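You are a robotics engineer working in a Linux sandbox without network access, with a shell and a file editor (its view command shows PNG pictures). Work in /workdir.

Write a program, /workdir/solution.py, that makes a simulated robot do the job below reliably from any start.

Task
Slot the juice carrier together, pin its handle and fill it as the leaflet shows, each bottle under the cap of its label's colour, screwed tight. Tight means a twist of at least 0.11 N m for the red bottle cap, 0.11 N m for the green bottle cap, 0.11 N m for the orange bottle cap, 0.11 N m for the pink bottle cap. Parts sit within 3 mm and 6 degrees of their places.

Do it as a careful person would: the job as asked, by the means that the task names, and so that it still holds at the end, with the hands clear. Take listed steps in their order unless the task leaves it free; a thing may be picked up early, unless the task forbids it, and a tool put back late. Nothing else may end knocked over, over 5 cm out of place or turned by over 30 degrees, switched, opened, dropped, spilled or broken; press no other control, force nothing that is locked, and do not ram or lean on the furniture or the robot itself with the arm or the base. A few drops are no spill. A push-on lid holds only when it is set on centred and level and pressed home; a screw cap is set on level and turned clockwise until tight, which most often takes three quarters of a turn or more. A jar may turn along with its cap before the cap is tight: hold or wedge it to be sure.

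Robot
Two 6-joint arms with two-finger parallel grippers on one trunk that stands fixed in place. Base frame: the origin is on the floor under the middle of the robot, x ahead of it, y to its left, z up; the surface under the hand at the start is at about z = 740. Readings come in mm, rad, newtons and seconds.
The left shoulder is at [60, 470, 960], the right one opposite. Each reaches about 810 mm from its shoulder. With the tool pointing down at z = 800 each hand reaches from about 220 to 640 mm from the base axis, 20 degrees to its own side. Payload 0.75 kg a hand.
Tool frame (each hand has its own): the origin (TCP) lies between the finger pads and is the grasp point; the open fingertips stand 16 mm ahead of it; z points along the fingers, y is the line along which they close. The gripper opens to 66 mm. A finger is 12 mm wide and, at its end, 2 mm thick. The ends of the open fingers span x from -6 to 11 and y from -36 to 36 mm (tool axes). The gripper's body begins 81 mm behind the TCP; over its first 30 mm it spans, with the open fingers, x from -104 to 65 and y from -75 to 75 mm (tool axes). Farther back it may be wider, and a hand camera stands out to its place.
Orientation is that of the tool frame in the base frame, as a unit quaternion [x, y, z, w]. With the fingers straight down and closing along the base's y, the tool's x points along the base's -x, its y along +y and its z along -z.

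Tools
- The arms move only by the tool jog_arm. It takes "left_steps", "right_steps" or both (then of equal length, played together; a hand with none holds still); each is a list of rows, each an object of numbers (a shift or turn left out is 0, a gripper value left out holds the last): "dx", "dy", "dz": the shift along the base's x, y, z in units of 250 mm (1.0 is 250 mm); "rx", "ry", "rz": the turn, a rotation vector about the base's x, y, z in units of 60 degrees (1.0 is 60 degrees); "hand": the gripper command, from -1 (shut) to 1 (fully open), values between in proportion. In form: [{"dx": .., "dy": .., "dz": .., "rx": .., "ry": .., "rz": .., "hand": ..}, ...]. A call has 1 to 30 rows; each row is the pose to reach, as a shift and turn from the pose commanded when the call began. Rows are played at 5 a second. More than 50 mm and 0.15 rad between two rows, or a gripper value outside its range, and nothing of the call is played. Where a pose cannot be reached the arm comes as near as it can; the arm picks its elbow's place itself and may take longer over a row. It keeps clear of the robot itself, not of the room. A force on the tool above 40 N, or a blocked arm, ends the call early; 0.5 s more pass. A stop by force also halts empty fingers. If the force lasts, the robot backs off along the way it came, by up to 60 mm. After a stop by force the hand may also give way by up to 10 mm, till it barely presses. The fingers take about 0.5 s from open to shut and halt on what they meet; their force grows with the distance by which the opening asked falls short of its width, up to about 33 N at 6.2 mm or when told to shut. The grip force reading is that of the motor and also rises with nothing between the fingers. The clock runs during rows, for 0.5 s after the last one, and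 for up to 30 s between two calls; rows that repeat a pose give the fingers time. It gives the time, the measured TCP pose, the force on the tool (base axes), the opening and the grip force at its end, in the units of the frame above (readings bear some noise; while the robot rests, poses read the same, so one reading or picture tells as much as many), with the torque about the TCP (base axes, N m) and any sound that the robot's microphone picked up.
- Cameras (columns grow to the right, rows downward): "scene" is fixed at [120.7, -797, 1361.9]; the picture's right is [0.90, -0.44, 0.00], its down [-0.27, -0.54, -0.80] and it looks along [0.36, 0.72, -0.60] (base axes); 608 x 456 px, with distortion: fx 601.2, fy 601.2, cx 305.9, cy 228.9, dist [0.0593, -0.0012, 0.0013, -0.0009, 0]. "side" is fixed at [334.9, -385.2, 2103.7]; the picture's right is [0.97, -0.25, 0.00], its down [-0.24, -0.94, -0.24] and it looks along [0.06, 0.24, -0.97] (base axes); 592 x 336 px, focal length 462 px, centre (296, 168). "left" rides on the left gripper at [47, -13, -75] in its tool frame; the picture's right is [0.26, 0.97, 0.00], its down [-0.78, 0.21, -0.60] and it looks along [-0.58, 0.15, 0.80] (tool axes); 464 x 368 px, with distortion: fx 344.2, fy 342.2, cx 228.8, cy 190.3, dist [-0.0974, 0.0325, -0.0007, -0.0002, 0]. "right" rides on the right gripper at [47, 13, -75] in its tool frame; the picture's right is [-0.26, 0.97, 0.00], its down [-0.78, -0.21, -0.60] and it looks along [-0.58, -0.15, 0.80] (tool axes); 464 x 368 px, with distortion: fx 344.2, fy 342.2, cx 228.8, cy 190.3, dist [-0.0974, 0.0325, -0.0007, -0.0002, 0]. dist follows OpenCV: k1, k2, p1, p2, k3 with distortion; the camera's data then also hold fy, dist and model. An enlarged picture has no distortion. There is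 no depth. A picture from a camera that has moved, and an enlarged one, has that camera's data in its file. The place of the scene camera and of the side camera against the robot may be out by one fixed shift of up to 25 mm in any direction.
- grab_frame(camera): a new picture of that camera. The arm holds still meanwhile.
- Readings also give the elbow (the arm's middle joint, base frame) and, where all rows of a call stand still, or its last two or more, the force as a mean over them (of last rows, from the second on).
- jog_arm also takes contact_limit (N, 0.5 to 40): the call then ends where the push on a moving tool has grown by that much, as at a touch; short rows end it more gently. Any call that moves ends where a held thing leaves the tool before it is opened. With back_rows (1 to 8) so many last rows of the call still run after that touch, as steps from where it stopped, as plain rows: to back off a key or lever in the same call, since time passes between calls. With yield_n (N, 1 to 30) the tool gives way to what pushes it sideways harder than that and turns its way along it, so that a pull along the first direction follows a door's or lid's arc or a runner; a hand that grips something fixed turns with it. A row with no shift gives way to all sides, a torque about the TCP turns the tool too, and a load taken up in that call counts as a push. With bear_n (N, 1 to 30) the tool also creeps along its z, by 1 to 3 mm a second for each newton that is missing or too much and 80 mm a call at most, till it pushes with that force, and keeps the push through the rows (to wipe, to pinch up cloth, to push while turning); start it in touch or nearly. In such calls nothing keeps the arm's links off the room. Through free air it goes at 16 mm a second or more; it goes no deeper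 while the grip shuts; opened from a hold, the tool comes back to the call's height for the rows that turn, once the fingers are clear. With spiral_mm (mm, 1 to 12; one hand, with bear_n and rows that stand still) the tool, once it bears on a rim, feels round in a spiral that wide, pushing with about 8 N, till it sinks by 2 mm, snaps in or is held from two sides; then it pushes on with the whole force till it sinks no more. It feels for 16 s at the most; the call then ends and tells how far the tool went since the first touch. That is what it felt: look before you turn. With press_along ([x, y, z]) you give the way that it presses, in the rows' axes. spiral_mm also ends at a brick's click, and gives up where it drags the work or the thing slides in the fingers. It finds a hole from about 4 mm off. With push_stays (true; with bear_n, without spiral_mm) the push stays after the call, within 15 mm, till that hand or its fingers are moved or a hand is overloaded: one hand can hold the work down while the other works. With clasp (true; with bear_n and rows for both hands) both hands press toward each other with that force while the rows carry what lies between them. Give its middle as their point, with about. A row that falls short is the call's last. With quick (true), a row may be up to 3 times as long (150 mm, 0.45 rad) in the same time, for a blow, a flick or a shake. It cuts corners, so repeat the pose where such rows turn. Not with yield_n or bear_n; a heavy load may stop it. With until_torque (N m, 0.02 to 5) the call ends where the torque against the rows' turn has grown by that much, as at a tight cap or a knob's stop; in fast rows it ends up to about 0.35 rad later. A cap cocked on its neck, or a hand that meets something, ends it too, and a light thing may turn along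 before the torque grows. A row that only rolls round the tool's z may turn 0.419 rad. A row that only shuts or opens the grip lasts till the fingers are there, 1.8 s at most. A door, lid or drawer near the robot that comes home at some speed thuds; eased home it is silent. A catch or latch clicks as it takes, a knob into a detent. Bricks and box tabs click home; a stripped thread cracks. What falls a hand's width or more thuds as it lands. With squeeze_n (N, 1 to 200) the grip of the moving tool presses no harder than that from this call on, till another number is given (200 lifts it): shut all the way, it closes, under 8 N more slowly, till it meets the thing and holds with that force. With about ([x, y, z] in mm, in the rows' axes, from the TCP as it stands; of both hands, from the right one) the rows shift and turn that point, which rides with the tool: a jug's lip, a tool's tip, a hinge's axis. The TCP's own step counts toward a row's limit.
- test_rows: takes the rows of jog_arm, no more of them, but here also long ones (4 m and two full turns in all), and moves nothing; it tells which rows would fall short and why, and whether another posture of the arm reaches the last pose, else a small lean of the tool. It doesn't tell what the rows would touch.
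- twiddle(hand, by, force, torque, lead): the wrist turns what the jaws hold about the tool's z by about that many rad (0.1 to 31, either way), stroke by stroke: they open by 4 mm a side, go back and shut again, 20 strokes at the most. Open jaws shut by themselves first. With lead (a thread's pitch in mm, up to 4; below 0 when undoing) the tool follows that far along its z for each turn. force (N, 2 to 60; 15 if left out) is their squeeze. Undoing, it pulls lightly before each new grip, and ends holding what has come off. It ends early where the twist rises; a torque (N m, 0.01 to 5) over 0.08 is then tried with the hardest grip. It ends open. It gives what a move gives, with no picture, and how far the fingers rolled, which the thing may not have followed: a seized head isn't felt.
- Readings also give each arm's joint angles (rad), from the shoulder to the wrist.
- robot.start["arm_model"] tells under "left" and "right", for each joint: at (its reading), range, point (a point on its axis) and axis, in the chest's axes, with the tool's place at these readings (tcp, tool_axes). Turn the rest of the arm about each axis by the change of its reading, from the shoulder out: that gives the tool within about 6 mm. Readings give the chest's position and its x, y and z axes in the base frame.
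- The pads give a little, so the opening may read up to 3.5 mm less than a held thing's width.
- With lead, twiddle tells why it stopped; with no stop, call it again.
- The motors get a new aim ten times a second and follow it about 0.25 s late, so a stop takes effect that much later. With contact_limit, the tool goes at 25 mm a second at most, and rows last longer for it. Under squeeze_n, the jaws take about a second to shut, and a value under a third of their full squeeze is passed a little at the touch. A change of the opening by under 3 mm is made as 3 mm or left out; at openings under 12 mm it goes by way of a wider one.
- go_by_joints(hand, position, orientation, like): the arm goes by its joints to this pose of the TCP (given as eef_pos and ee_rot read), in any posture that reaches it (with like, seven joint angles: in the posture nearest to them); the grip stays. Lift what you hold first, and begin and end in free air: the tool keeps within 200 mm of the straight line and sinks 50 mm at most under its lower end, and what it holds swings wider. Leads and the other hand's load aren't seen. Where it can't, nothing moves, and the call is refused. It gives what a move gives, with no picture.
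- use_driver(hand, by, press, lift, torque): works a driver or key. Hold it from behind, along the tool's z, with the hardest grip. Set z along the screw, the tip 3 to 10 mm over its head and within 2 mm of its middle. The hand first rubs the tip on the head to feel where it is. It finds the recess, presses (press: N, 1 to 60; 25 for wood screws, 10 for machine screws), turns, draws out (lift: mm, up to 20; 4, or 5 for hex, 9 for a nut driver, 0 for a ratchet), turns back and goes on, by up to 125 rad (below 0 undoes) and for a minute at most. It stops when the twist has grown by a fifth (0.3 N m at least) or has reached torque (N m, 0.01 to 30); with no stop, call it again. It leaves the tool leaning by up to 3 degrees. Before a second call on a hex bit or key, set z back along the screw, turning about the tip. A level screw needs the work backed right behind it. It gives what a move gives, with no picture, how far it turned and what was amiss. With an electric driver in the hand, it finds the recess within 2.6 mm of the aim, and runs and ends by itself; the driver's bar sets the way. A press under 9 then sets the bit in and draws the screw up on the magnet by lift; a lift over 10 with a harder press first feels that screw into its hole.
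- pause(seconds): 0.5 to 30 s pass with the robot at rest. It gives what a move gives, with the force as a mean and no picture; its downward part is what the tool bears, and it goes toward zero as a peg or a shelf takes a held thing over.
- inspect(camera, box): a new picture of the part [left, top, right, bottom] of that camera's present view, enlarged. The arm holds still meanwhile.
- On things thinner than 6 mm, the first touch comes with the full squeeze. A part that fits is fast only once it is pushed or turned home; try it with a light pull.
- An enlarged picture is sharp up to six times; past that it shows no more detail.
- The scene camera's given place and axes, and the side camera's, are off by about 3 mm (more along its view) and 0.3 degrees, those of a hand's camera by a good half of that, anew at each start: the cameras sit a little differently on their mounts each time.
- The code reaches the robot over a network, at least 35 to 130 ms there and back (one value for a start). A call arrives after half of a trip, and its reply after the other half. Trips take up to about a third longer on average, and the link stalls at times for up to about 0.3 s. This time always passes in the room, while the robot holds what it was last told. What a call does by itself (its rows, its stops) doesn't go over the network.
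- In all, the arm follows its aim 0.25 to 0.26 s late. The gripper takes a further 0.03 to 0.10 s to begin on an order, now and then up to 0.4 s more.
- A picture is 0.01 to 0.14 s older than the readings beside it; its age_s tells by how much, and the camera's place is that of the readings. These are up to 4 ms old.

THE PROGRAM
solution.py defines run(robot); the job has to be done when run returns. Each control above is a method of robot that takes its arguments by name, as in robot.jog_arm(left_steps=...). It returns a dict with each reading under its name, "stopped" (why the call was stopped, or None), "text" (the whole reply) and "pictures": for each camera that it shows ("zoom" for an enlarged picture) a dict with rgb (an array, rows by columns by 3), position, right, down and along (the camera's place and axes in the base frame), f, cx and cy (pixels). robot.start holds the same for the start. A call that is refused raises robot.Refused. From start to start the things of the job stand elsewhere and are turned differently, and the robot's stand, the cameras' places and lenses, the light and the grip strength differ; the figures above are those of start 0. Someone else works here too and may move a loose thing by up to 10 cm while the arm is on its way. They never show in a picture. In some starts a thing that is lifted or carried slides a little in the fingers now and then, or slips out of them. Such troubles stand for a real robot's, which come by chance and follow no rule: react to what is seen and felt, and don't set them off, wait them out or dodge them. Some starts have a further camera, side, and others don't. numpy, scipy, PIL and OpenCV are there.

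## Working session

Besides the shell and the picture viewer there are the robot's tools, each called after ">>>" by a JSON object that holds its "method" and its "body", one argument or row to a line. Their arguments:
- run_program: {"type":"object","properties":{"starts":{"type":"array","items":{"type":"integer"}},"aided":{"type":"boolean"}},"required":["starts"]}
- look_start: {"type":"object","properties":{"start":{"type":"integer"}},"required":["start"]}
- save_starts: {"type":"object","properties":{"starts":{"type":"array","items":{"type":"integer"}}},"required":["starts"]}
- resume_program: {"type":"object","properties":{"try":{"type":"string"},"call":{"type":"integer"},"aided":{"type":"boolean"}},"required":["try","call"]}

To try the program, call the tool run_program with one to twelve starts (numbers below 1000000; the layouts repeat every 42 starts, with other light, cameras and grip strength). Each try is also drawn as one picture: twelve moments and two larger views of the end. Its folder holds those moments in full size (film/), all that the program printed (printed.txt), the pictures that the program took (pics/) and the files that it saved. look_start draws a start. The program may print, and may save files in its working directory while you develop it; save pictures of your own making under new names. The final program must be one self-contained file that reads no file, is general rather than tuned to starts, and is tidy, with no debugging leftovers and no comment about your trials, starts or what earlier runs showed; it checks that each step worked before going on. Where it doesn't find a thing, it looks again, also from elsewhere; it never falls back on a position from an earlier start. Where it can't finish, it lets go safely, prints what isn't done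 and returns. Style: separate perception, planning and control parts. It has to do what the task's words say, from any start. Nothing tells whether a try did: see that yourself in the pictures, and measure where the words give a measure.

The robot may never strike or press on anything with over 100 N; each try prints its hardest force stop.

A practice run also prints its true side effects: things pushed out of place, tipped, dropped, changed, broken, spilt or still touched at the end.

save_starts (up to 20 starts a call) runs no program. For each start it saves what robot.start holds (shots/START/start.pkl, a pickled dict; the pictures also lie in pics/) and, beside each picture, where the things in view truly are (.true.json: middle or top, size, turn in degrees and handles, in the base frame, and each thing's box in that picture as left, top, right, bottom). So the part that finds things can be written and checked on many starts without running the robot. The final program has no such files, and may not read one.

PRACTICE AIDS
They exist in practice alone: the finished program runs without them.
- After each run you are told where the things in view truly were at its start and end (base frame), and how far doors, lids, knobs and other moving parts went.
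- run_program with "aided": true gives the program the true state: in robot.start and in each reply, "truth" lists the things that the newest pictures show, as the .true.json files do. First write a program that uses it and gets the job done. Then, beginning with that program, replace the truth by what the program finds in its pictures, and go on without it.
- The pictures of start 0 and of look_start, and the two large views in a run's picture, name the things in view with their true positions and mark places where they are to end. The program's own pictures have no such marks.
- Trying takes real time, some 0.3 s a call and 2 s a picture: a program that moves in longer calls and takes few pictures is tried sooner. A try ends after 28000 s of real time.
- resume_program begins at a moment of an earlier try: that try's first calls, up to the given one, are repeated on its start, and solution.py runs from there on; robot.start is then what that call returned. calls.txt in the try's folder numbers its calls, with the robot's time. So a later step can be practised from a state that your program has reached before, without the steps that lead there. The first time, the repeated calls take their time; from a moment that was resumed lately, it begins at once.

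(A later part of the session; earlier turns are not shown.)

>>> {"method": "run_program", "body": {
  "starts": [46,48,50,52,53,60,61],
  "aided": true
}}

```text
start 46: the program ran to its end; ended at 3027 s after 2018 calls; force stops 2, the hardest at 40 N; side effects: none; picture: runs/040_start46/film.png
truly, at the start (base frame, mm): carrier floor middle [536.0, 86.0, 762.0], turned -171.0 degrees; cross board middle [379.0, 295.0, 775.0], turned -88.0 degrees; cross board middle [413.0, 296.0, 775.0], turned -88.0 degrees; cross board middle [447.0, 297.0, 775.0], turned -88.0 degrees; side board middle [481.0, 299.0, 770.0], turned -88.0 degrees; side board middle [515.0, 300.0, 770.0], turned -88.0 degrees; handle board middle [549.0, 301.0, 814.0], turned -88.0 degrees; locking pin middle [376.0, -40.0, 748.0], turned -22.0 degrees; locking pin middle [612.0, 269.0, 748.0], turned -178.0 degrees; pomegranate juice bottle middle [493.0, -86.0, 788.0], turned 177.0 degrees; apple juice bottle middle [321.0, 51.0, 788.0], turned -52.0 degrees; orange juice bottle middle [419.0, -109.0, 788.0], turned 165.0 degrees; raspberry juice bottle middle [609.0, -51.0, 788.0], turned -172.0 degrees; red bottle cap middle [537.0, -212.0, 747.0], turned 109.0 degrees; green bottle cap middle [346.0, -184.0, 747.0], turned -64.0 degrees; orange bottle cap middle [551.0, -87.0, 747.0], turned 45.0 degrees
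truly, at the end (base frame, mm): carrier floor middle [397.0, -99.0, 762.0], turned -130.0 degrees; cross board middle [430.0, -59.0, 778.0], turned 140.0 degrees; cross board middle [397.0, -99.0, 778.0], turned 140.0 degrees; cross board middle [364.0, -139.0, 778.0], turned -40.0 degrees; side board middle [357.0, -66.0, 782.0], turned 50.0 degrees; side board middle [437.0, -132.0, 782.0], turned 50.0 degrees; handle board middle [397.0, -99.0, 826.0], turned 50.0 degrees; locking pin middle [336.0, -158.0, 771.0], turned -130.0 degrees; locking pin middle [444.0, -29.0, 771.0], turned -130.0 degrees; pomegranate juice bottle middle [394.0, -61.0, 805.0], turned -68.0 degrees; apple juice bottle middle [360.0, -101.0, 805.0], turned 76.0 degrees; orange juice bottle middle [433.0, -96.0, 805.0], turned 26.0 degrees; raspberry juice bottle middle [400.0, -135.0, 805.0], turned 143.0 degrees; red bottle cap middle [394.0, -61.0, 849.0], turned 28.0 degrees; green bottle cap middle [360.0, -101.0, 848.0], turned 177.0 degrees; orange bottle cap middle [433.0, -96.0, 849.0], turned 119.0 degrees
== end call 2018 t 3027.1 real 2957 peak MB 413 now 319 cpu 215

start 48: the program ran to its end; ended at 2807 s after 1923 calls; force stops 1, the hardest at 40 N; side effects: none; picture: runs/040_start48/film.png
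truly, at the start (base frame, mm): carrier floor middle [437.0, -43.0, 762.0], turned -87.0 degrees; cross board middle [315.0, 230.0, 775.0], turned -90.0 degrees; cross board middle [349.0, 230.0, 775.0], turned -90.0 degrees; cross board middle [383.0, 230.0, 775.0], turned -90.0 degrees; side board middle [417.0, 230.0, 770.0], turned -90.0 degrees; side board middle [451.0, 230.0, 770.0], turned -90.0 degrees; handle board middle [485.0, 230.0, 814.0], turned -90.0 degrees; locking pin middle [265.0, 81.0, 748.0], turned -106.0 degrees; locking pin middle [578.0, 191.0, 748.0], turned 2.0 degrees; pomegranate juice bottle middle [553.0, 8.0, 788.0], turned -121.0 degrees; apple juice bottle middle [267.0, 0.0, 788.0], turned 119.0 degrees; orange juice bottle middle [321.0, -221.0, 788.0], turned -77.0 degrees; raspberry juice bottle middle [471.0, -217.0, 788.0], turned 33.0 degrees; red bottle cap middle [625.0, -267.0, 747.0], turned -72.0 degrees; green bottle cap middle [645.0, -328.0, 747.0], turned -159.0 degrees; orange bottle cap middle [337.0, -285.0, 747.0], turned -130.0 degrees
truly, at the end (base frame, mm): carrier floor middle [376.0, -84.0, 762.0], turned -116.0 degrees; cross board middle [399.0, -38.0, 778.0], turned -26.0 degrees; cross board middle [376.0, -85.0, 778.0], turned 154.0 degrees; cross board middle [353.0, -131.0, 778.0], turned 154.0 degrees; side board middle [329.0, -62.0, 782.0], turned -116.0 degrees; side board middle [422.0, -108.0, 782.0], turned -116.0 degrees; handle board middle [376.0, -85.0, 826.0], turned -116.0 degrees; locking pin middle [331.0, -156.0, 771.0], turned -115.0 degrees; locking pin middle [405.0, -5.0, 771.0], turned 34.0 degrees; pomegranate juice bottle middle [365.0, -50.0, 805.0], turned 56.0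 degrees; apple juice bottle middle [341.0, -97.0, 805.0], turned 173.0 degrees; orange juice bottle middle [411.0, -73.0, 805.0], turned -37.0 degrees; raspberry juice bottle middle [387.0, -120.0, 805.0], turned -67.0 degrees; red bottle cap middle [365.0, -50.0, 849.0], turned -136.0 degrees; green bottle cap middle [341.0, -97.0, 848.0], turned -172.0 degrees; orange bottle cap middle [411.0, -73.0, 849.0], turned 167.0 degrees
== end call 1923 t 2806.5 real 2809 peak MB 428 now 331 cpu 208

start 50: the program ran to its end; ended at 2846 s after 1908 calls; force stops 1, the hardest at 45 N; side effects: none; picture: runs/040_start50/film.png
truly, at the start (base frame, mm): carrier floor middle [469.0, -43.0, 762.0], turned -86.0 degrees; cross board middle [315.0, 185.0, 775.0], turned -91.0 degrees; cross board middle [349.0, 184.0, 775.0], turned -91.0 degrees; cross board middle [383.0, 184.0, 775.0], turned -91.0 degrees; side board middle [417.0, 183.0, 770.0], turned -91.0 degrees; side board middle [451.0, 183.0, 770.0], turned -91.0 degrees; handle board middle [485.0, 182.0, 814.0], turned -91.0 degrees; locking pin middle [485.0, -210.0, 748.0], turned -103.0 degrees; locking pin middle [444.0, -309.0, 748.0], turned 177.0 degrees; pomegranate juice bottle middle [676.0, -253.0, 788.0], turned 17.0 degrees; apple juice bottle middle [576.0, -237.0, 788.0], turned -136.0 degrees; orange juice bottle middle [532.0, -348.0, 788.0], turned -14.0 degrees; raspberry juice bottle middle [379.0, -343.0, 788.0], turned 50.0 degrees; red bottle cap middle [314.0, -162.0, 747.0], turned 115.0 degrees; green bottle cap middle [605.0, 83.0, 747.0], turned -88.0 degrees; orange bottle cap middle [546.0, 103.0, 747.0], turned 96.0 degrees
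truly, at the end (base frame, mm): carrier floor middle [413.0, -179.0, 762.0], turned -87.0 degrees; cross board middle [410.0, -128.0, 778.0], turned 4.0 degrees; cross board middle [413.0, -179.0, 778.0], turned 4.0 degrees; cross board middle [416.0, -231.0, 778.0], turned 4.0 degrees; side board middle [362.0, -183.0, 782.0], turned 93.0 degrees; side board middle [465.0, -177.0, 782.0], turned 94.0 degrees; handle board middle [414.0, -180.0, 826.0], turned 93.0 degrees; locking pin middle [410.0, -264.0, 771.0], turned -86.0 degrees; locking pin middle [400.0, -96.0, 771.0], turned -87.0 degrees; pomegranate juice bottle middle [386.0, -155.0, 805.0], turned 158.0 degrees; apple juice bottle middle [389.0, -206.0, 805.0], turned -28.0 degrees; orange juice bottle middle [437.0, -153.0, 805.0], turned 2.0 degrees; raspberry juice bottle middle [440.0, -204.0, 805.0], turned -61.0 degrees; red bottle cap middle [386.0, -155.0, 848.0], turned 120.0 degrees; green bottle cap middle [389.0, -206.0, 848.0], turned 70.0 degrees; orange bottle cap middle [437.0, -153.0, 849.0], turned 169.0 degrees
side camera ignored
== end call 1908 t 2845.9 real 2810 peak MB 367 now 333 cpu 168

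start 52: the program ran to its end; ended at 2552 s after 1662 calls; force stops 3, the hardest at 40 N; side effects: ca pomegranate is still touched; picture: runs/040_start52/film.png
truly, at the start (base frame, mm): carrier floor middle [446.0, 94.0, 762.0], turned -94.0 degrees; cross board middle [343.0, 343.0, 775.0], turned -95.0 degrees; cross board middle [377.0, 340.0, 775.0], turned -95.0 degrees; cross board middle [411.0, 337.0, 775.0], turned -95.0 degrees; side board middle [444.0, 334.0, 770.0], turned -95.0 degrees; side board middle [478.0, 331.0, 770.0], turned -95.0 degrees; handle board middle [512.0, 328.0, 814.0], turned -95.0 degrees; locking pin middle [572.0, 180.0, 748.0], turned 176.0 degrees; locking pin middle [278.0, 58.0, 748.0], turned -101.0 degrees; pomegranate juice bottle middle [311.0, -131.0, 788.0], turned -167.0 degrees; apple juice bottle middle [581.0, 84.0, 788.0], turned 83.0 degrees; orange juice bottle middle [510.0, -131.0, 788.0], turned 71.0 degrees; raspberry juice bottle middle [306.0, -57.0, 788.0], turned -45.0 degrees; red bottle cap middle [558.0, -41.0, 747.0], turned 32.0 degrees; green bottle cap middle [445.0, -92.0, 747.0], turned -113.0 degrees; orange bottle cap middle [426.0, -209.0, 747.0], turned -172.0 degrees
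truly, at the end (base frame, mm): carrier floor middle [388.0, -2.0, 762.0], turned -156.0 degrees; cross board middle [435.0, 19.0, 778.0], turned 114.0 degrees; cross board middle [388.0, -3.0, 778.0], turned 114.0 degrees; cross board middle [340.0, -24.0, 778.0], turned 114.0 degrees; side board middle [366.0, 45.0, 782.0], turned -156.0 degrees; side board middle [409.0, -51.0, 782.0], turned -156.0 degrees; handle board middle [388.0, -3.0, 826.0], turned -156.0 degrees; locking pin middle [460.0, 41.0, 771.0], turned -154.0 degrees; locking pin middle [307.0, -28.0, 771.0], turned -156.0 degrees; pomegranate juice bottle middle [399.0, 29.0, 805.0], turned -136.0 degrees; apple juice bottle middle [355.0, 7.0, 805.0], turned 41.0 degrees; orange juice bottle middle [428.0, -17.0, 805.0], turned -103.0 degrees; raspberry juice bottle middle [373.0, -43.0, 805.0], turned -126.0 degrees; red bottle cap middle [370.0, 42.0, 814.0], turned 142.0 degrees; green bottle cap middle [445.0, -92.0, 747.0], turned -113.0 degrees; orange bottle cap middle [428.0, -17.0, 849.0], turned -89.0 degrees
side camera ignored
FAILED screwing the red cap on <run_path>.Trouble: the fingers missed the cap
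== end call 1662 t 2552.1 real 2445 peak MB 463 now 325 cpu 179

start 53: the program ran to its end; ended at 1331 s after 716 calls; force stops 0; side effects: none; picture: runs/040_start53/film.png
truly, at the start (base frame, mm): carrier floor middle [370.0, 49.0, 762.0], turned -92.0 degrees; cross board middle [328.0, 294.0, 775.0], turned -87.0 degrees; cross board middle [362.0, 296.0, 775.0], turned -87.0 degrees; cross board middle [396.0, 297.0, 775.0], turned -87.0 degrees; side board middle [430.0, 299.0, 770.0], turned -87.0 degrees; side board middle [464.0, 300.0, 770.0], turned -87.0 degrees; handle board middle [498.0, 302.0, 814.0], turned -87.0 degrees; locking pin middle [262.0, -114.0, 748.0], turned -131.0 degrees; locking pin middle [232.0, 134.0, 748.0], turned -92.0 degrees; pomegranate juice bottle middle [300.0, -178.0, 788.0], turned 109.0 degrees; apple juice bottle middle [512.0, 98.0, 788.0], turned -169.0 degrees; orange juice bottle middle [489.0, -219.0, 788.0], turned -115.0 degrees; raspberry juice bottle middle [396.0, -178.0, 788.0], turned -52.0 degrees; red bottle cap middle [447.0, -115.0, 747.0], turned -19.0 degrees; green bottle cap middle [520.0, -148.0, 747.0], turned -144.0 degrees; orange bottle cap middle [580.0, -142.0, 747.0], turned 58.0 degrees
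truly, at the end (base frame, mm): carrier floor middle [370.0, 50.0, 762.0], turned -91.0 degrees; cross board middle [371.0, 102.0, 778.0], turned 179.0 degrees; cross board middle [370.0, 50.0, 778.0], turned 179.0 degrees; cross board middle [369.0, -2.0, 778.0], turned 179.0 degrees; side board middle [318.0, 51.0, 782.0], turned -91.0 degrees; side board middle [422.0, 48.0, 782.0], turned -91.0 degrees; handle board middle [370.0, 49.0, 826.0], turned -91.0 degrees; locking pin middle [363.0, 134.0, 771.0], turned -91.0 degrees; locking pin middle [191.0, 80.0, 748.0], turned -96.0 degrees; pomegranate juice bottle middle [300.0, -178.0, 788.0], turned 109.0 degrees; apple juice bottle middle [512.0, 98.0, 788.0], turned -169.0 degrees; orange juice bottle middle [489.0, -219.0, 788.0], turned -115.0 degrees; raspberry juice bottle middle [396.0, -178.0, 788.0], turned -52.0 degrees; red bottle cap middle [447.0, -115.0, 747.0], turned -19.0 degrees; green bottle cap middle [520.0, -148.0, 747.0], turned -144.0 degrees; orange bottle cap middle [580.0, -142.0, 747.0], turned 58.0 degrees
side camera ignored
FAILED pushing pin 2 home <run_path>.Trouble: no way was found to move the pin
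== end call 716 t 1330.4 real 1103 peak MB 432 now 317 cpu 149

start 60: the program ran to its end; ended at 2816 s after 1919 calls; force stops 0; side effects: none; picture: runs/040_start60/film.png
truly, at the start (base frame, mm): carrier floor middle [510.0, 68.0, 762.0], turned -93.0 degrees; cross board middle [367.0, 332.0, 775.0], turned -90.0 degrees; cross board middle [401.0, 332.0, 775.0], turned -90.0 degrees; cross board middle [435.0, 332.0, 775.0], turned -90.0 degrees; side board middle [469.0, 332.0, 770.0], turned -90.0 degrees; side board middle [503.0, 332.0, 770.0], turned -90.0 degrees; handle board middle [537.0, 333.0, 814.0], turned -90.0 degrees; locking pin middle [376.0, -133.0, 748.0], turned -5.0 degrees; locking pin middle [309.0, -181.0, 748.0], turned 14.0 degrees; pomegranate juice bottle middle [446.0, -119.0, 788.0], turned -80.0 degrees; apple juice bottle middle [342.0, 156.0, 788.0], turned 15.0 degrees; orange juice bottle middle [592.0, -97.0, 788.0], turned -5.0 degrees; raspberry juice bottle middle [586.0, -195.0, 788.0], turned -67.0 degrees; red bottle cap middle [338.0, -17.0, 747.0], turned -134.0 degrees; green bottle cap middle [383.0, 65.0, 747.0], turned -157.0 degrees; orange bottle cap middle [388.0, -73.0, 747.0], turned 78.0 degrees
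truly, at the end (base frame, mm): carrier floor middle [391.0, -39.0, 762.0], turned -153.0 degrees; cross board middle [438.0, -15.0, 778.0], turned 117.0 degrees; cross board middle [392.0, -39.0, 778.0], turned 117.0 degrees; cross board middle [346.0, -62.0, 778.0], turned 117.0 degrees; side board middle [368.0, 8.0, 782.0], turned -153.0 degrees; side board middle [416.0, -85.0, 782.0], turned -153.0 degrees; handle board middle [392.0, -39.0, 826.0], turned -153.0 degrees; locking pin middle [313.0, -69.0, 771.0], turned -153.0 degrees; locking pin middle [462.0, 7.0, 771.0], turned -152.0 degrees; pomegranate juice bottle middle [403.0, -5.0, 805.0], turned 14.0 degrees; apple juice bottle middle [357.0, -27.0, 805.0], turned -75.0 degrees; raspberry juice bottle middle [380.0, -73.0, 805.0], turned -85.0 degrees; red bottle cap middle [403.0, -5.0, 848.0], turned 50.0 degrees; green bottle cap middle [357.0, -27.0, 848.0], turned -89.0 degrees; orange bottle cap middle [426.0, -50.0, 849.0], turned 55.0 degrees; pink bottle cap middle [380.0, -73.0, 849.0], turned 62.0 degrees
== end call 1919 t 2815.8 real 2843 peak MB 387 now 318 cpu 212

start 61: the program ran to its end; ended at 1102 s after 693 calls; force stops 0; side effects: ca cross1 is still touched; picture: runs/040_start61/film.png
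truly, at the start (base frame, mm): carrier floor middle [438.0, 30.0, 762.0], turned -85.0 degrees; cross board middle [264.0, 277.0, 775.0], turned -83.0 degrees; cross board middle [298.0, 281.0, 775.0], turned -83.0 degrees; cross board middle [332.0, 285.0, 775.0], turned -83.0 degrees; side board middle [366.0, 289.0, 770.0], turned -83.0 degrees; side board middle [399.0, 293.0, 770.0], turned -83.0 degrees; handle board middle [433.0, 298.0, 814.0], turned -83.0 degrees; locking pin middle [293.0, -53.0, 748.0], turned -60.0 degrees; locking pin middle [268.0, -248.0, 748.0], turned -48.0 degrees; pomegranate juice bottle middle [462.0, -140.0, 788.0], turned 58.0 degrees; apple juice bottle middle [566.0, 95.0, 788.0], turned 128.0 degrees; orange juice bottle middle [580.0, -43.0, 788.0], turned -180.0 degrees; raspberry juice bottle middle [562.0, -205.0, 788.0], turned 88.0 degrees; red bottle cap middle [587.0, -314.0, 747.0], turned -102.0 degrees; green bottle cap middle [318.0, -121.0, 747.0], turned -141.0 degrees; orange bottle cap middle [303.0, 20.0, 747.0], turned 75.0 degrees
truly, at the end (base frame, mm): carrier floor middle [258.0, -155.0, 767.0], turned -66.0 degrees; cross board middle [235.0, -108.0, 780.0], turned -155.0 degrees; cross board middle [256.0, -155.0, 782.0], turned -155.0 degrees; cross board middle [277.0, -203.0, 785.0], turned -155.0 degrees; side board middle [208.0, -177.0, 780.0], turned 114.0 degrees; side board middle [302.0, -134.0, 793.0], turned 114.0 degrees; handle board middle [249.0, -156.0, 830.0], turned -66.0 degrees; locking pin middle [212.0, -83.0, 770.0], turned -64.0 degrees; locking pin middle [260.0, -249.0, 769.0], turned -51.0 degrees; pomegranate juice bottle middle [454.0, -164.0, 788.0], turned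 107.0 degrees; apple juice bottle middle [566.0, 95.0, 788.0], turned 128.0 degrees; orange juice bottle middle [580.0, -43.0, 788.0], turned -180.0 degrees; raspberry juice bottle middle [562.0, -205.0, 788.0], turned 88.0 degrees; red bottle cap middle [587.0, -314.0, 747.0], turned -102.0 degrees; green bottle cap middle [323.0, -121.0, 747.0], turned -145.0 degrees; orange bottle cap middle [223.0, -15.0, 747.0], turned -8.0 degrees
FAILED pushing pin 2 home <run_path>.Trouble: the floor is nowhere to be seen
== end call 693 t 1102.3 real 1504 peak MB 450 now 447 cpu 238
```

```bash
cd /workdir && for s in 46 48 50 52 53 60 61; do echo "=== $s"; grep -E "^== step|TROUBLE|!c|FAILED" runs/040_start$s/log.txt | grep -v "torque" | awk '/^== step/{s=$0;next}{if(s){print substr(s,1,60);s=""};print substr($0,1,210)}'; grep AUDIT runs/040_start$s/log.txt | tail -1 | tr '|' '\n' | grep -E "!!|locking" | tr '\n' '|'; echo; done
```

```text
=== 46
== step 22 tightening the red cap call 1473 t 2195.3 real 21
   !c1517 jog_arm stopped in row 7 (left hand): the force on the tool passed its limit at 40 N (the readings are from after the stop); the commanded pose is now the measured one ['stopped in row 7 (left hand): 
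== step 24 tightening the green cap call 1738 t 2601.7 real 
   !c1765 jog_arm stopped in row 7 (right hand): the force on the tool passed its limit at 40 N (the readings are from after the stop); the commanded pose is now the measured one ['stopped in row 7 (right hand)
== step 25 centring the orange bottle call 1816 t 2725.0 rea
TROUBLE 0 Trouble('the fingers met something on their way in') 1853 (nudge) (close_in)
 locking p [ 0.4 -0.9  0.8] y0 t2 | locking p [ 0.2 -1.1  0.8] y0 t4 |
=== 48
== step 24 tightening the green cap call 1555 t 2272.9 real 
   !c1591 jog_arm stopped in row 7 (right hand): the force on the tool passed its limit at 40 N (the readings are from after the stop); the commanded pose is now the measured one ['stopped in row 7 (right hand)
 locking p [ 0.4 -1.   0.8] y1 t2 | locking p [ 0.3 -0.7  0.8] y-30 t94 |
=== 50
== step 24 tightening the green cap call 1563 t 2348.6 real 
   !c1662 jog_arm stopped in row 7 (right hand): the force on the tool passed its limit at 45 N (the readings are from after the stop); the commanded pose is now the measured one ['stopped in row 7 (right hand)
 locking p [0.7 0.5 0.8] y1 t3 | locking p [ 0.4 -0.7  0.8] y0 t2 |
=== 52
== step 18 tightening the orange cap call 878 t 1339.2 real 
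   !c904 jog_arm stopped in row 7 (right hand): the force on the tool passed its limit at 40 N (the readings are from after the stop); the commanded pose is now the measured one ['stopped in row 7 (right hand):
TROUBLE 0 Trouble('the orange cap does not get tight') 1036 (tighten_cap) (tighten)
   !c1132 jog_arm stopped in row 7 (right hand): the force on the tool passed its limit at 40 N (the readings are from after the stop); the commanded pose is now the measured one ['stopped in row 7 (right hand)
TROUBLE 1 Trouble('the orange cap does not get tight') 1194 (tighten_cap) (tighten)
   !c1245 jog_arm stopped in row 7 (right hand): the force on the tool passed its limit at 40 N (the readings are from after the stop); the commanded pose is now the measured one ['stopped in row 7 (right hand)
== step 21 screwing the red cap on call 1487 t 2271.7 real 2
TROUBLE 0 Trouble('the fingers met something on their way in') 1576 (run_down) (close_in)
TROUBLE 1 Trouble('the fingers met something on their way in') 1590 (run_down) (close_in)
TROUBLE 2 Trouble('the fingers met something on their way in') 1602 (run_down) (close_in)
TROUBLE 3 Missing('the red cap is not where it should be') 1609 (view_cap) (seating)
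TROUBLE 4 Trouble('the fingers missed the cap') 1662 (run_down) (grip_cap)
 locking p [-0.7  0.5  0.8] y2 t15 | locking p [ 0.2 -1.8  0.8] y0 t2|
=== 53
== step 2 slotting in board 1 (cross) call 58 t 94.9 real 19
   !c72 jog_arm stopped in row 5 (left hand): the held thing left the tool; the commanded pose is now the measured one ['stopped in row 5 (left hand): the held thing left the tool; the commanded pose is now the
TROUBLE 0 Missing('the cross is not where it should be') 72 (follow) (send)
== step 11 pushing pin 2 home call 411 t 663.9 real 689 peak
TROUBLE 0 Missing('the pin is not where it should be') 423 (transfer) (take)
TROUBLE 1 Trouble('no way was found to move the pin') 524 (bring) (transfer)
TROUBLE 2 Trouble('no way was found to move the pin') 582 (bring) (transfer)
TROUBLE 3 Trouble('no way was found to move the pin') 650 (bring) (transfer)
TROUBLE 4 Trouble('no way was found to move the pin') 716 (bring) (transfer)

=== 60
 locking p [-0.9 -0.8  0.8] y0 t2 | locking p [-0.1 -0.9  0.8] y1 t3 |
=== 61
== step 11 pushing pin 2 home call 454 t 624.0 real 674 peak
TROUBLE 0 Trouble('the pin does not go in') 539 (transfer) (put)
TROUBLE 1 Trouble('the floor is nowhere to be seen') 585 (recover) (relocate)
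TROUBLE 2 Trouble('the floor is nowhere to be seen') 621 (recover) (relocate)
TROUBLE 3 Trouble('the floor is nowhere to be seen') 657 (recover) (relocate)
TROUBLE 4 Trouble('the floor is nowhere to be seen') 693 (recover) (relocate)
```

```bash
cd /workdir && awk '/== step 10/,/TROUBLE 2/' runs/040_start61/log.txt | cut -c1-230 | head -90
```

```text
== step 10 bringing the hole for pin 2 within reach call 452 t 624.0 real 645 peak MB 435 now 320 cpu 92
site 3 [435.7  32.3] -85.37 from [435.7  32.3] -85.37
== step 11 pushing pin 2 home call 454 t 624.0 real 674 peak MB 450 now 325 cpu 110
plan pin (right 3.22 10.00 28 0 [])
#41 c461 sight pin right+side m0.97/184 [0.3 -0.5 -0.3 | 0.1 0.1 0.6] sd [0.4 0.3 0.8] colour 1.00
close_in miss [-0.6 -0.1  0.3]
width 17.30
#42 c475 load pin right+scene m0.91/67 [1.8 -0.1 2.2 | -0.1 0.3 0.6] sd [0.3 0.2 0.4] m0.97/424 [0.8 0.1 0.5 | -0.2 0.2 0.0] sd [0.1 0.2 0.2]
#43 c478 load pin right+scene m0.88/68 [-1.0 0.2 0.7 | 0.1 0.1 -0.2] sd [0.3 0.2 0.4] m0.94/394 [0.1 -0.2 0.8 | -0.2 0.2 0.0] sd [0.1 0.2 0.3]
   adv 14.64 15.05 [-0.   0.   0.6]
   adv 9.00 10.13 [-0.1  1.  -0.8]
   adv 6.00 9.34 [-0.   0.5 -1.1]
   adv 1.00 4.41 [-0.1  1.2 -0.6]
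   adv 0 3.52 [-0.1  1.4 -0.3]
again 0.88 0.52 0.84 0.90 [0.8 -0.1 -1.6 | -0.1 -4.2 0.1]
#44 c488 load pin right+scene m0.88/48 [-0.2 0.1 0.1 | 0.0 -0.1 -0.1] sd [0.4 0.2 0.6] m0.90/327 [-0.8 4.3 0.9 | -0.3 -0.3 3.4] sd [0.1 0.3 0.3]
pin off [-13.    2.7  -2.2]
#45 c492 load pin right+scene m0.94/63 [-0.0 0.0 -0.1 | 0.0 0.4 -0.4] sd [0.3 0.2 0.4] m0.95/394 [-0.1 1.4 0.5 | -0.3 -0.2 -0.2] sd [0.1 0.2 0.2]
   adv 15.20 15.05 [ 0.2 -1.1 -0.4]
   adv 9.00 9.37 [ 0.  -0.2  1.2]
   adv 6.00 8.04 [ 0.1 -0.6 -0.2]
   adv 0 -0.14 [ 0.  -0.  -0.2]
again 0.97 0.60 0.98 0.92 [-0.1 0.1 0.1 | 0.1 -0.5 0.1]
#46 c501 load pin right+scene m0.97/38 [-0.1 0.2 0.1 | 0.1 -0.5 0.1] sd [0.5 0.2 0.7] m0.92/324 [-0.3 3.5 0.6 | -0.1 -0.3 3.0] sd [0.1 0.3 0.3]
pin off [-7.8  1.8 -0.8]
#47 c505 load pin right+scene m0.96/56 [-0.1 0.1 0.1 | 0.0 0.3 0.2] sd [0.4 0.2 0.5] m0.92/374 [-0.1 0.0 0.1 | -0.2 -0.2 -0.8] sd [0.1 0.2 0.3]
   adv 13.86 14.34 [-0.1  0.5  0.4]
   adv 9.00 8.04 [ 0.1 -0.5  1.4]
   adv 0 -0.67 [ 0.2 -0.9  0.2]
again 1.00 0.61 0.98 0.92 [-0.1 0.0 0.1 | -0.1 -0.9 0.2]
#48 c512 load pin right m1.00/37 [-0.1 -0.0 0.1 | -0.1 -0.8 0.1] sd [0.5 0.2 0.7] m0.92/165 [0.6 4.0 0.3 | 0.2 -0.3 2.0] sd [0.2 0.3 0.4]
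pin off [-6.3  1.1  0. ]
#49 c516 load pin right+scene m0.96/54 [-0.1 0.0 0.1 | 0.1 0.8 0.0] sd [0.4 0.2 0.5] m0.96/367 [-0.4 -0.4 0.3 | -0.2 -0.2 -0.2] sd [0.1 0.2 0.3]
   adv 14.88 16.11 [ 0.1 -0.3 -0.2]
   adv 9.00 8.27 [-0.   0.1  1.5]
   adv 0 0.55 [ 0.  -0.   0.9]
again 1.00 0.63 1.00 0.94 [-0.0 -0.0 0.2 | 0.0 -1.0 -0.0]
#50 c523 load pin right m1.00/38 [0.0 -0.0 0.1 | 0.0 -0.9 -0.1] sd [0.5 0.2 0.7] m0.94/161 [-0.2 4.5 0.3 | 0.2 -0.4 2.2] sd [0.2 0.3 0.4]
pin off [-8.   1.4  0.6]
#51 c527 load pin right+scene m0.98/51 [-0.1 0.1 0.1 | 0.1 0.4 0.1] sd [0.5 0.2 0.7] m0.94/353 [-0.4 -1.2 0.1 | -0.3 -0.4 -0.3] sd [0.1 0.2 0.3]
   adv 15.14 15.51 [-0.2  0.7 -0. ]
   adv 9.00 9.96 [-0.1  0.3  1.7]
   adv 0 -0.94 [-0.1  0.5  3.8]
again 0.97 0.58 0.98 0.93 [-0.1 -0.0 0.1 | 0.0 -0.5 0.0]
#52 c537 load pin right m0.97/37 [-0.1 -0.0 0.1 | 0.0 -0.4 -0.0] sd [0.5 0.2 0.7] m0.93/162 [-0.8 4.9 1.7 | 0.2 -0.9 2.6] sd [0.2 0.3 0.4]
pin off [-7.6  1.5  1. ]
TROUBLE 0 Trouble('the pin does not go in') 539 (transfer) (put)
   adv 14.49 16.43 [-2.2  0.6  0. ]
   adv 11.49 14.20 [-1.   1.2  0. ]
   adv 8.49 12.55 [-0.8  1.6  0. ]
#53 c554 relocate floor scene+side+scene sure 0.39
#54 c556 relocate floor left sure 0.33
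#55 c559 relocate floor right sure 0.34
#56 c562 relocate floor left sure 0.32
#57 c565 relocate floor right sure 0.31
#58 c574 relocate floor left+left+left sure 0.35
#59 c585 relocate floor right+right+right sure 0.35
TROUBLE 1 Trouble('the floor is nowhere to be seen') 585 (recover) (relocate)
#60 c590 relocate floor scene+side+scene sure 0.39
#61 c592 relocate floor left sure 0.41
#62 c595 relocate floor right sure 0.34
#63 c598 relocate floor left sure 0.34
#64 c601 relocate floor right sure 0.33
#65 c610 relocate floor left+left+left sure 0.34
#66 c621 relocate floor right+right+right sure 0.35
TROUBLE 2 Trouble('the floor is nowhere to be seen') 621 (recover) (relocate)
```

View /workdir/runs/040_start61/film.png

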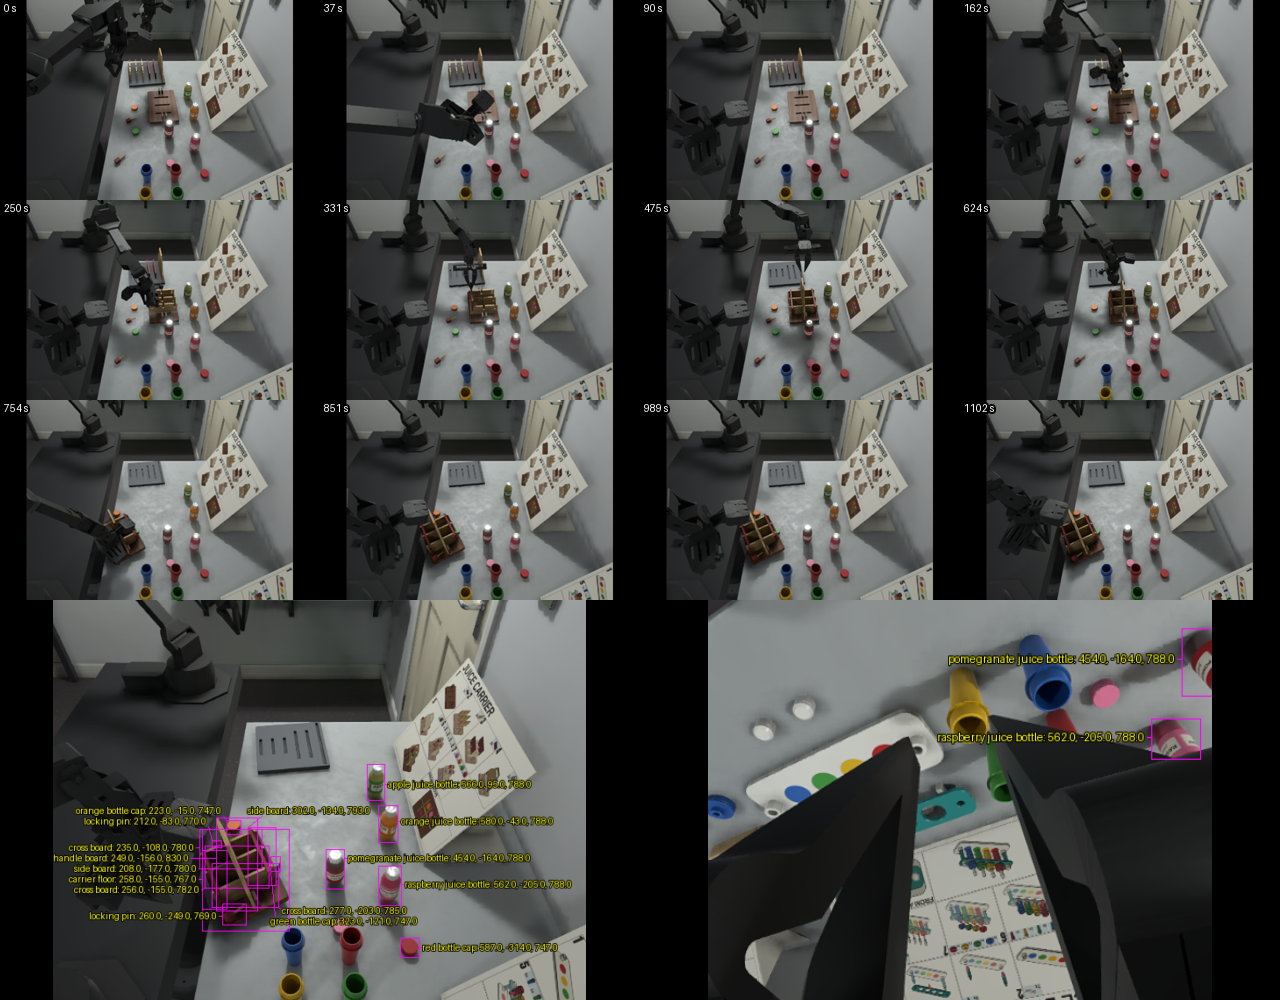

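```bash
cd /workdir && python - <<'EOF'
import cv2,numpy as np
d='runs/040_start61/'
ims=[cv2.imread(d+'d%03d.jpg'%k) for k in (43,44,51,52)]
ims=[np.pad(i,((0,0),(0,1280-min(1280,i.shape[1])),(0,0)))[:,:1280] for i in ims]
cv2.imwrite('v/a.png',cv2.resize(np.vstack(ims),None,fx=.8,fy=.8,interpolation=cv2.INTER_AREA))
EOF
sed -n 534,556p runs/040_start61/calls.txt | cut -c1-260; ls runs/040_start61/film; awk '/== step 9/,/== step 10/' runs/040_start61/log.txt | cut -c1-200 | head -50
```

```text
534 741.4 s jog_arm
535 742.8 s jog_arm
536 743.7 s jog_arm
537 743.8 s grab_frame
538 745.7 s jog_arm
539 746.6 s jog_arm
540 750.9 s jog_arm
541 751.8 s jog_arm
542 752.8 s jog_arm
543 753.7 s jog_arm
544 755.1 s jog_arm
545 756.3 s jog_arm
546 757.4 s jog_arm
547 758.8 s jog_arm
548 760.3 s jog_arm
549 761.7 s jog_arm
550 764.3 s jog_arm
551 764.3 s grab_frame
552 764.4 s grab_frame
553 764.5 s inspect
554 764.6 s inspect
555 770.2 s jog_arm
556 770.2 s grab_frame
00_0s.png
01_37s.png
02_90s.png
03_162s.png
04_250s.png
05_331s.png
06_475s.png
07_624s.png
08_754s.png
09_851s.png
10_989s.png
11_1102s.png
== step 9 pushing pin 1 home call 339 t 448.7 real 525 peak MB 435 now 320 cpu 86
plan pin (left 3.25 10.00 34 0 [])
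#28 c345 sight pin left+scene m0.97/189 [0.7 -0.3 -0.4 | 0.1 -0.1 0.3] sd [0.4 0.1 0.7] colour 1.00
close_in miss [-0.   0.3 -0.4]
width 15.00
#29 c357 load pin left+scene m1.00/59 [0.5 -0.2 0.5 | -0.1 -0.4 0.4] sd [0.3 0.2 0.4] m0.98/1044 [-0.3 -0.1 0.8 | -0.1 0.3 0.0] sd [0.1 0.2 0.2]
#30 c360 load pin left+scene m0.95/61 [-0.0 0.0 0.1 | -0.0 0.2 0.1] sd [0.2 0.2 0.3] m0.97/1035 [-0.1 0.1 0.7 | -0.1 0.3 0.0] sd [0.1 0.1 0.2]
   adv 15.36 15.38 [ 0.1 -0.9 -0.6]
   adv 9.00 10.28 [-0.   0.2 -0.9]
   adv 0 1.28 [ 0.1 -0.7 -0.1]
#31 c371 load pin left+scene m0.95/38 [0.0 0.0 0.3 | 0.0 0.5 0.8] sd [0.5 0.2 0.7] m0.98/1033 [-0.1 -0.1 0.8 | -0.1 0.3 -0.0] sd [0.1 0.1 0.2]
pin off [-1.2 -0.9 -0. ]
#32 c376 seat pin left+side m0.80/147 [-2.3 -0.6 0.9 | 8.7 -0.9 0.6] sd [0.2 0.1 0.3] m0.98/1144 [0.2 0.2 1.9 | 0.2 -0.2 -0.0] sd [0.1 0.2 0.2]
MISFIT pin [-15.5 -0.4 0.8 | -9.7 -0.6 0.8]
reach (1.00 left 0)
#33 c380 seat pin left+side m0.72/150 [0.8 -0.5 1.0 | 9.1 0.7 0.5] sd [0.1 0.1 0.2] m0.96/1658 [0.3 0.1 1.6 | 0.2 -0.1 0.1] sd [0.1 0.1 0.1]
span 57.45
close_in miss [-1.4  0.7  0.5]
squeezed 46.20
squeezed 42.40 3.70 [ 0.9 -1.   0.9]
#34 c398 seat pin left+side m0.95/124 [-0.3 -1.5 0.4 | -16.2 -0.7 -0.7] sd [0.1 0.1 0.2] m0.97/1568 [0.9 0.5 1.2 | 0.2 -0.0 -0.3] sd [0.1 0.1 0.1]
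MISFIT pin [-1.2 -0.5 -0.2 | -35.1 -0.8 -0.3]
reach (1.49 left 0)
#35 c402 seat pin left+side m0.96/134 [0.7 0.3 1.2 | 0.6 -0.4 -0.1] sd [0.2 0.1 0.2] m0.98/1058 [-0.9 0.4 1.3 | 0.1 -0.1 -0.0] sd [0.1 0.2 0.2]
roll [-0.9 -0.4 -0.5 | -34.4 -1.1 -0.1]
close_in miss [ 0.3 -0.2  0.8]
width 15.00
#36 c417 seat pin left m0.97/69 [-3.4 -0.7 0.9 | -3.8 -0.3 -0.1] sd [0.2 0.1 0.3] m0.96/189 [0.3 -0.2 0.2 | -0.2 0.4 0.1] sd [0.1 0.3 0.2]
MISFIT pin [-3.1 -0.2 -0.0 | -4.2 -0.6 -0.3]
reach (1.49 left 0)
#37 c421 seat pin left+side m0.98/138 [0.0 0.2 0.8 | 3.0 -0.5 -0.1] sd [0.2 0.1 0.3] m0.97/1070 [-0.1 -0.3 1.1 | 0.1 0.1 -0.0] sd [0.1 0.2 0.2]
roll [-2.8 0.0 -0.5 | -1.3 -0.9 -0.3]
close_in miss [0.3 0.3 0.4]
width 15.00
#38 c434 seat pin left m0.99/69 [-0.7 0.2 1.1 | -6.7 -0.1 -0.1] sd [0.2 0.1 0.3] m0.93/176 [0.1 0.4 0.6 | -0.2 0.3 0.0] sd [0.1 0.3 0.3]
MISFIT pin [-1.2 0.4 -0.1 | -7.1 -0.4 -0.1]
reach (1.49 left 0)
#39 c438 seat pin left+side m0.92/135 [0.2 -0.2 0.9 | 2.0 -0.6 -0.0] sd [0.2 0.1 0.3] m0.98/1057 [0.2 -0.1 1.2 | 0.1 0.1 -0.1] sd [0.1 0.2 0.2]
roll [-0.9 0.6 -0.4 | -5.2 -0.9 -0.0]
close_in miss [-1.1 -1.1  0.3]
width 15.00
#40 c452 seat pin left m0.91/69 [-1.5 -0.7 1.2 | 0.4 -0.6 0.2] sd [0.2 0.1 0.3] m0.94/161 [0.3 0.0 0.3 | -0.2 0.5 -0.1] sd [0.1 0.3 0.3]
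MISFIT pin [-1.7 -0.2 -0.0 | -0.2 -0.8 0.3]
== step 10 bringing the hole for pin 2 within reach call 452 t 624.0 real 645 peak MB 435 now 320 cpu 92
```

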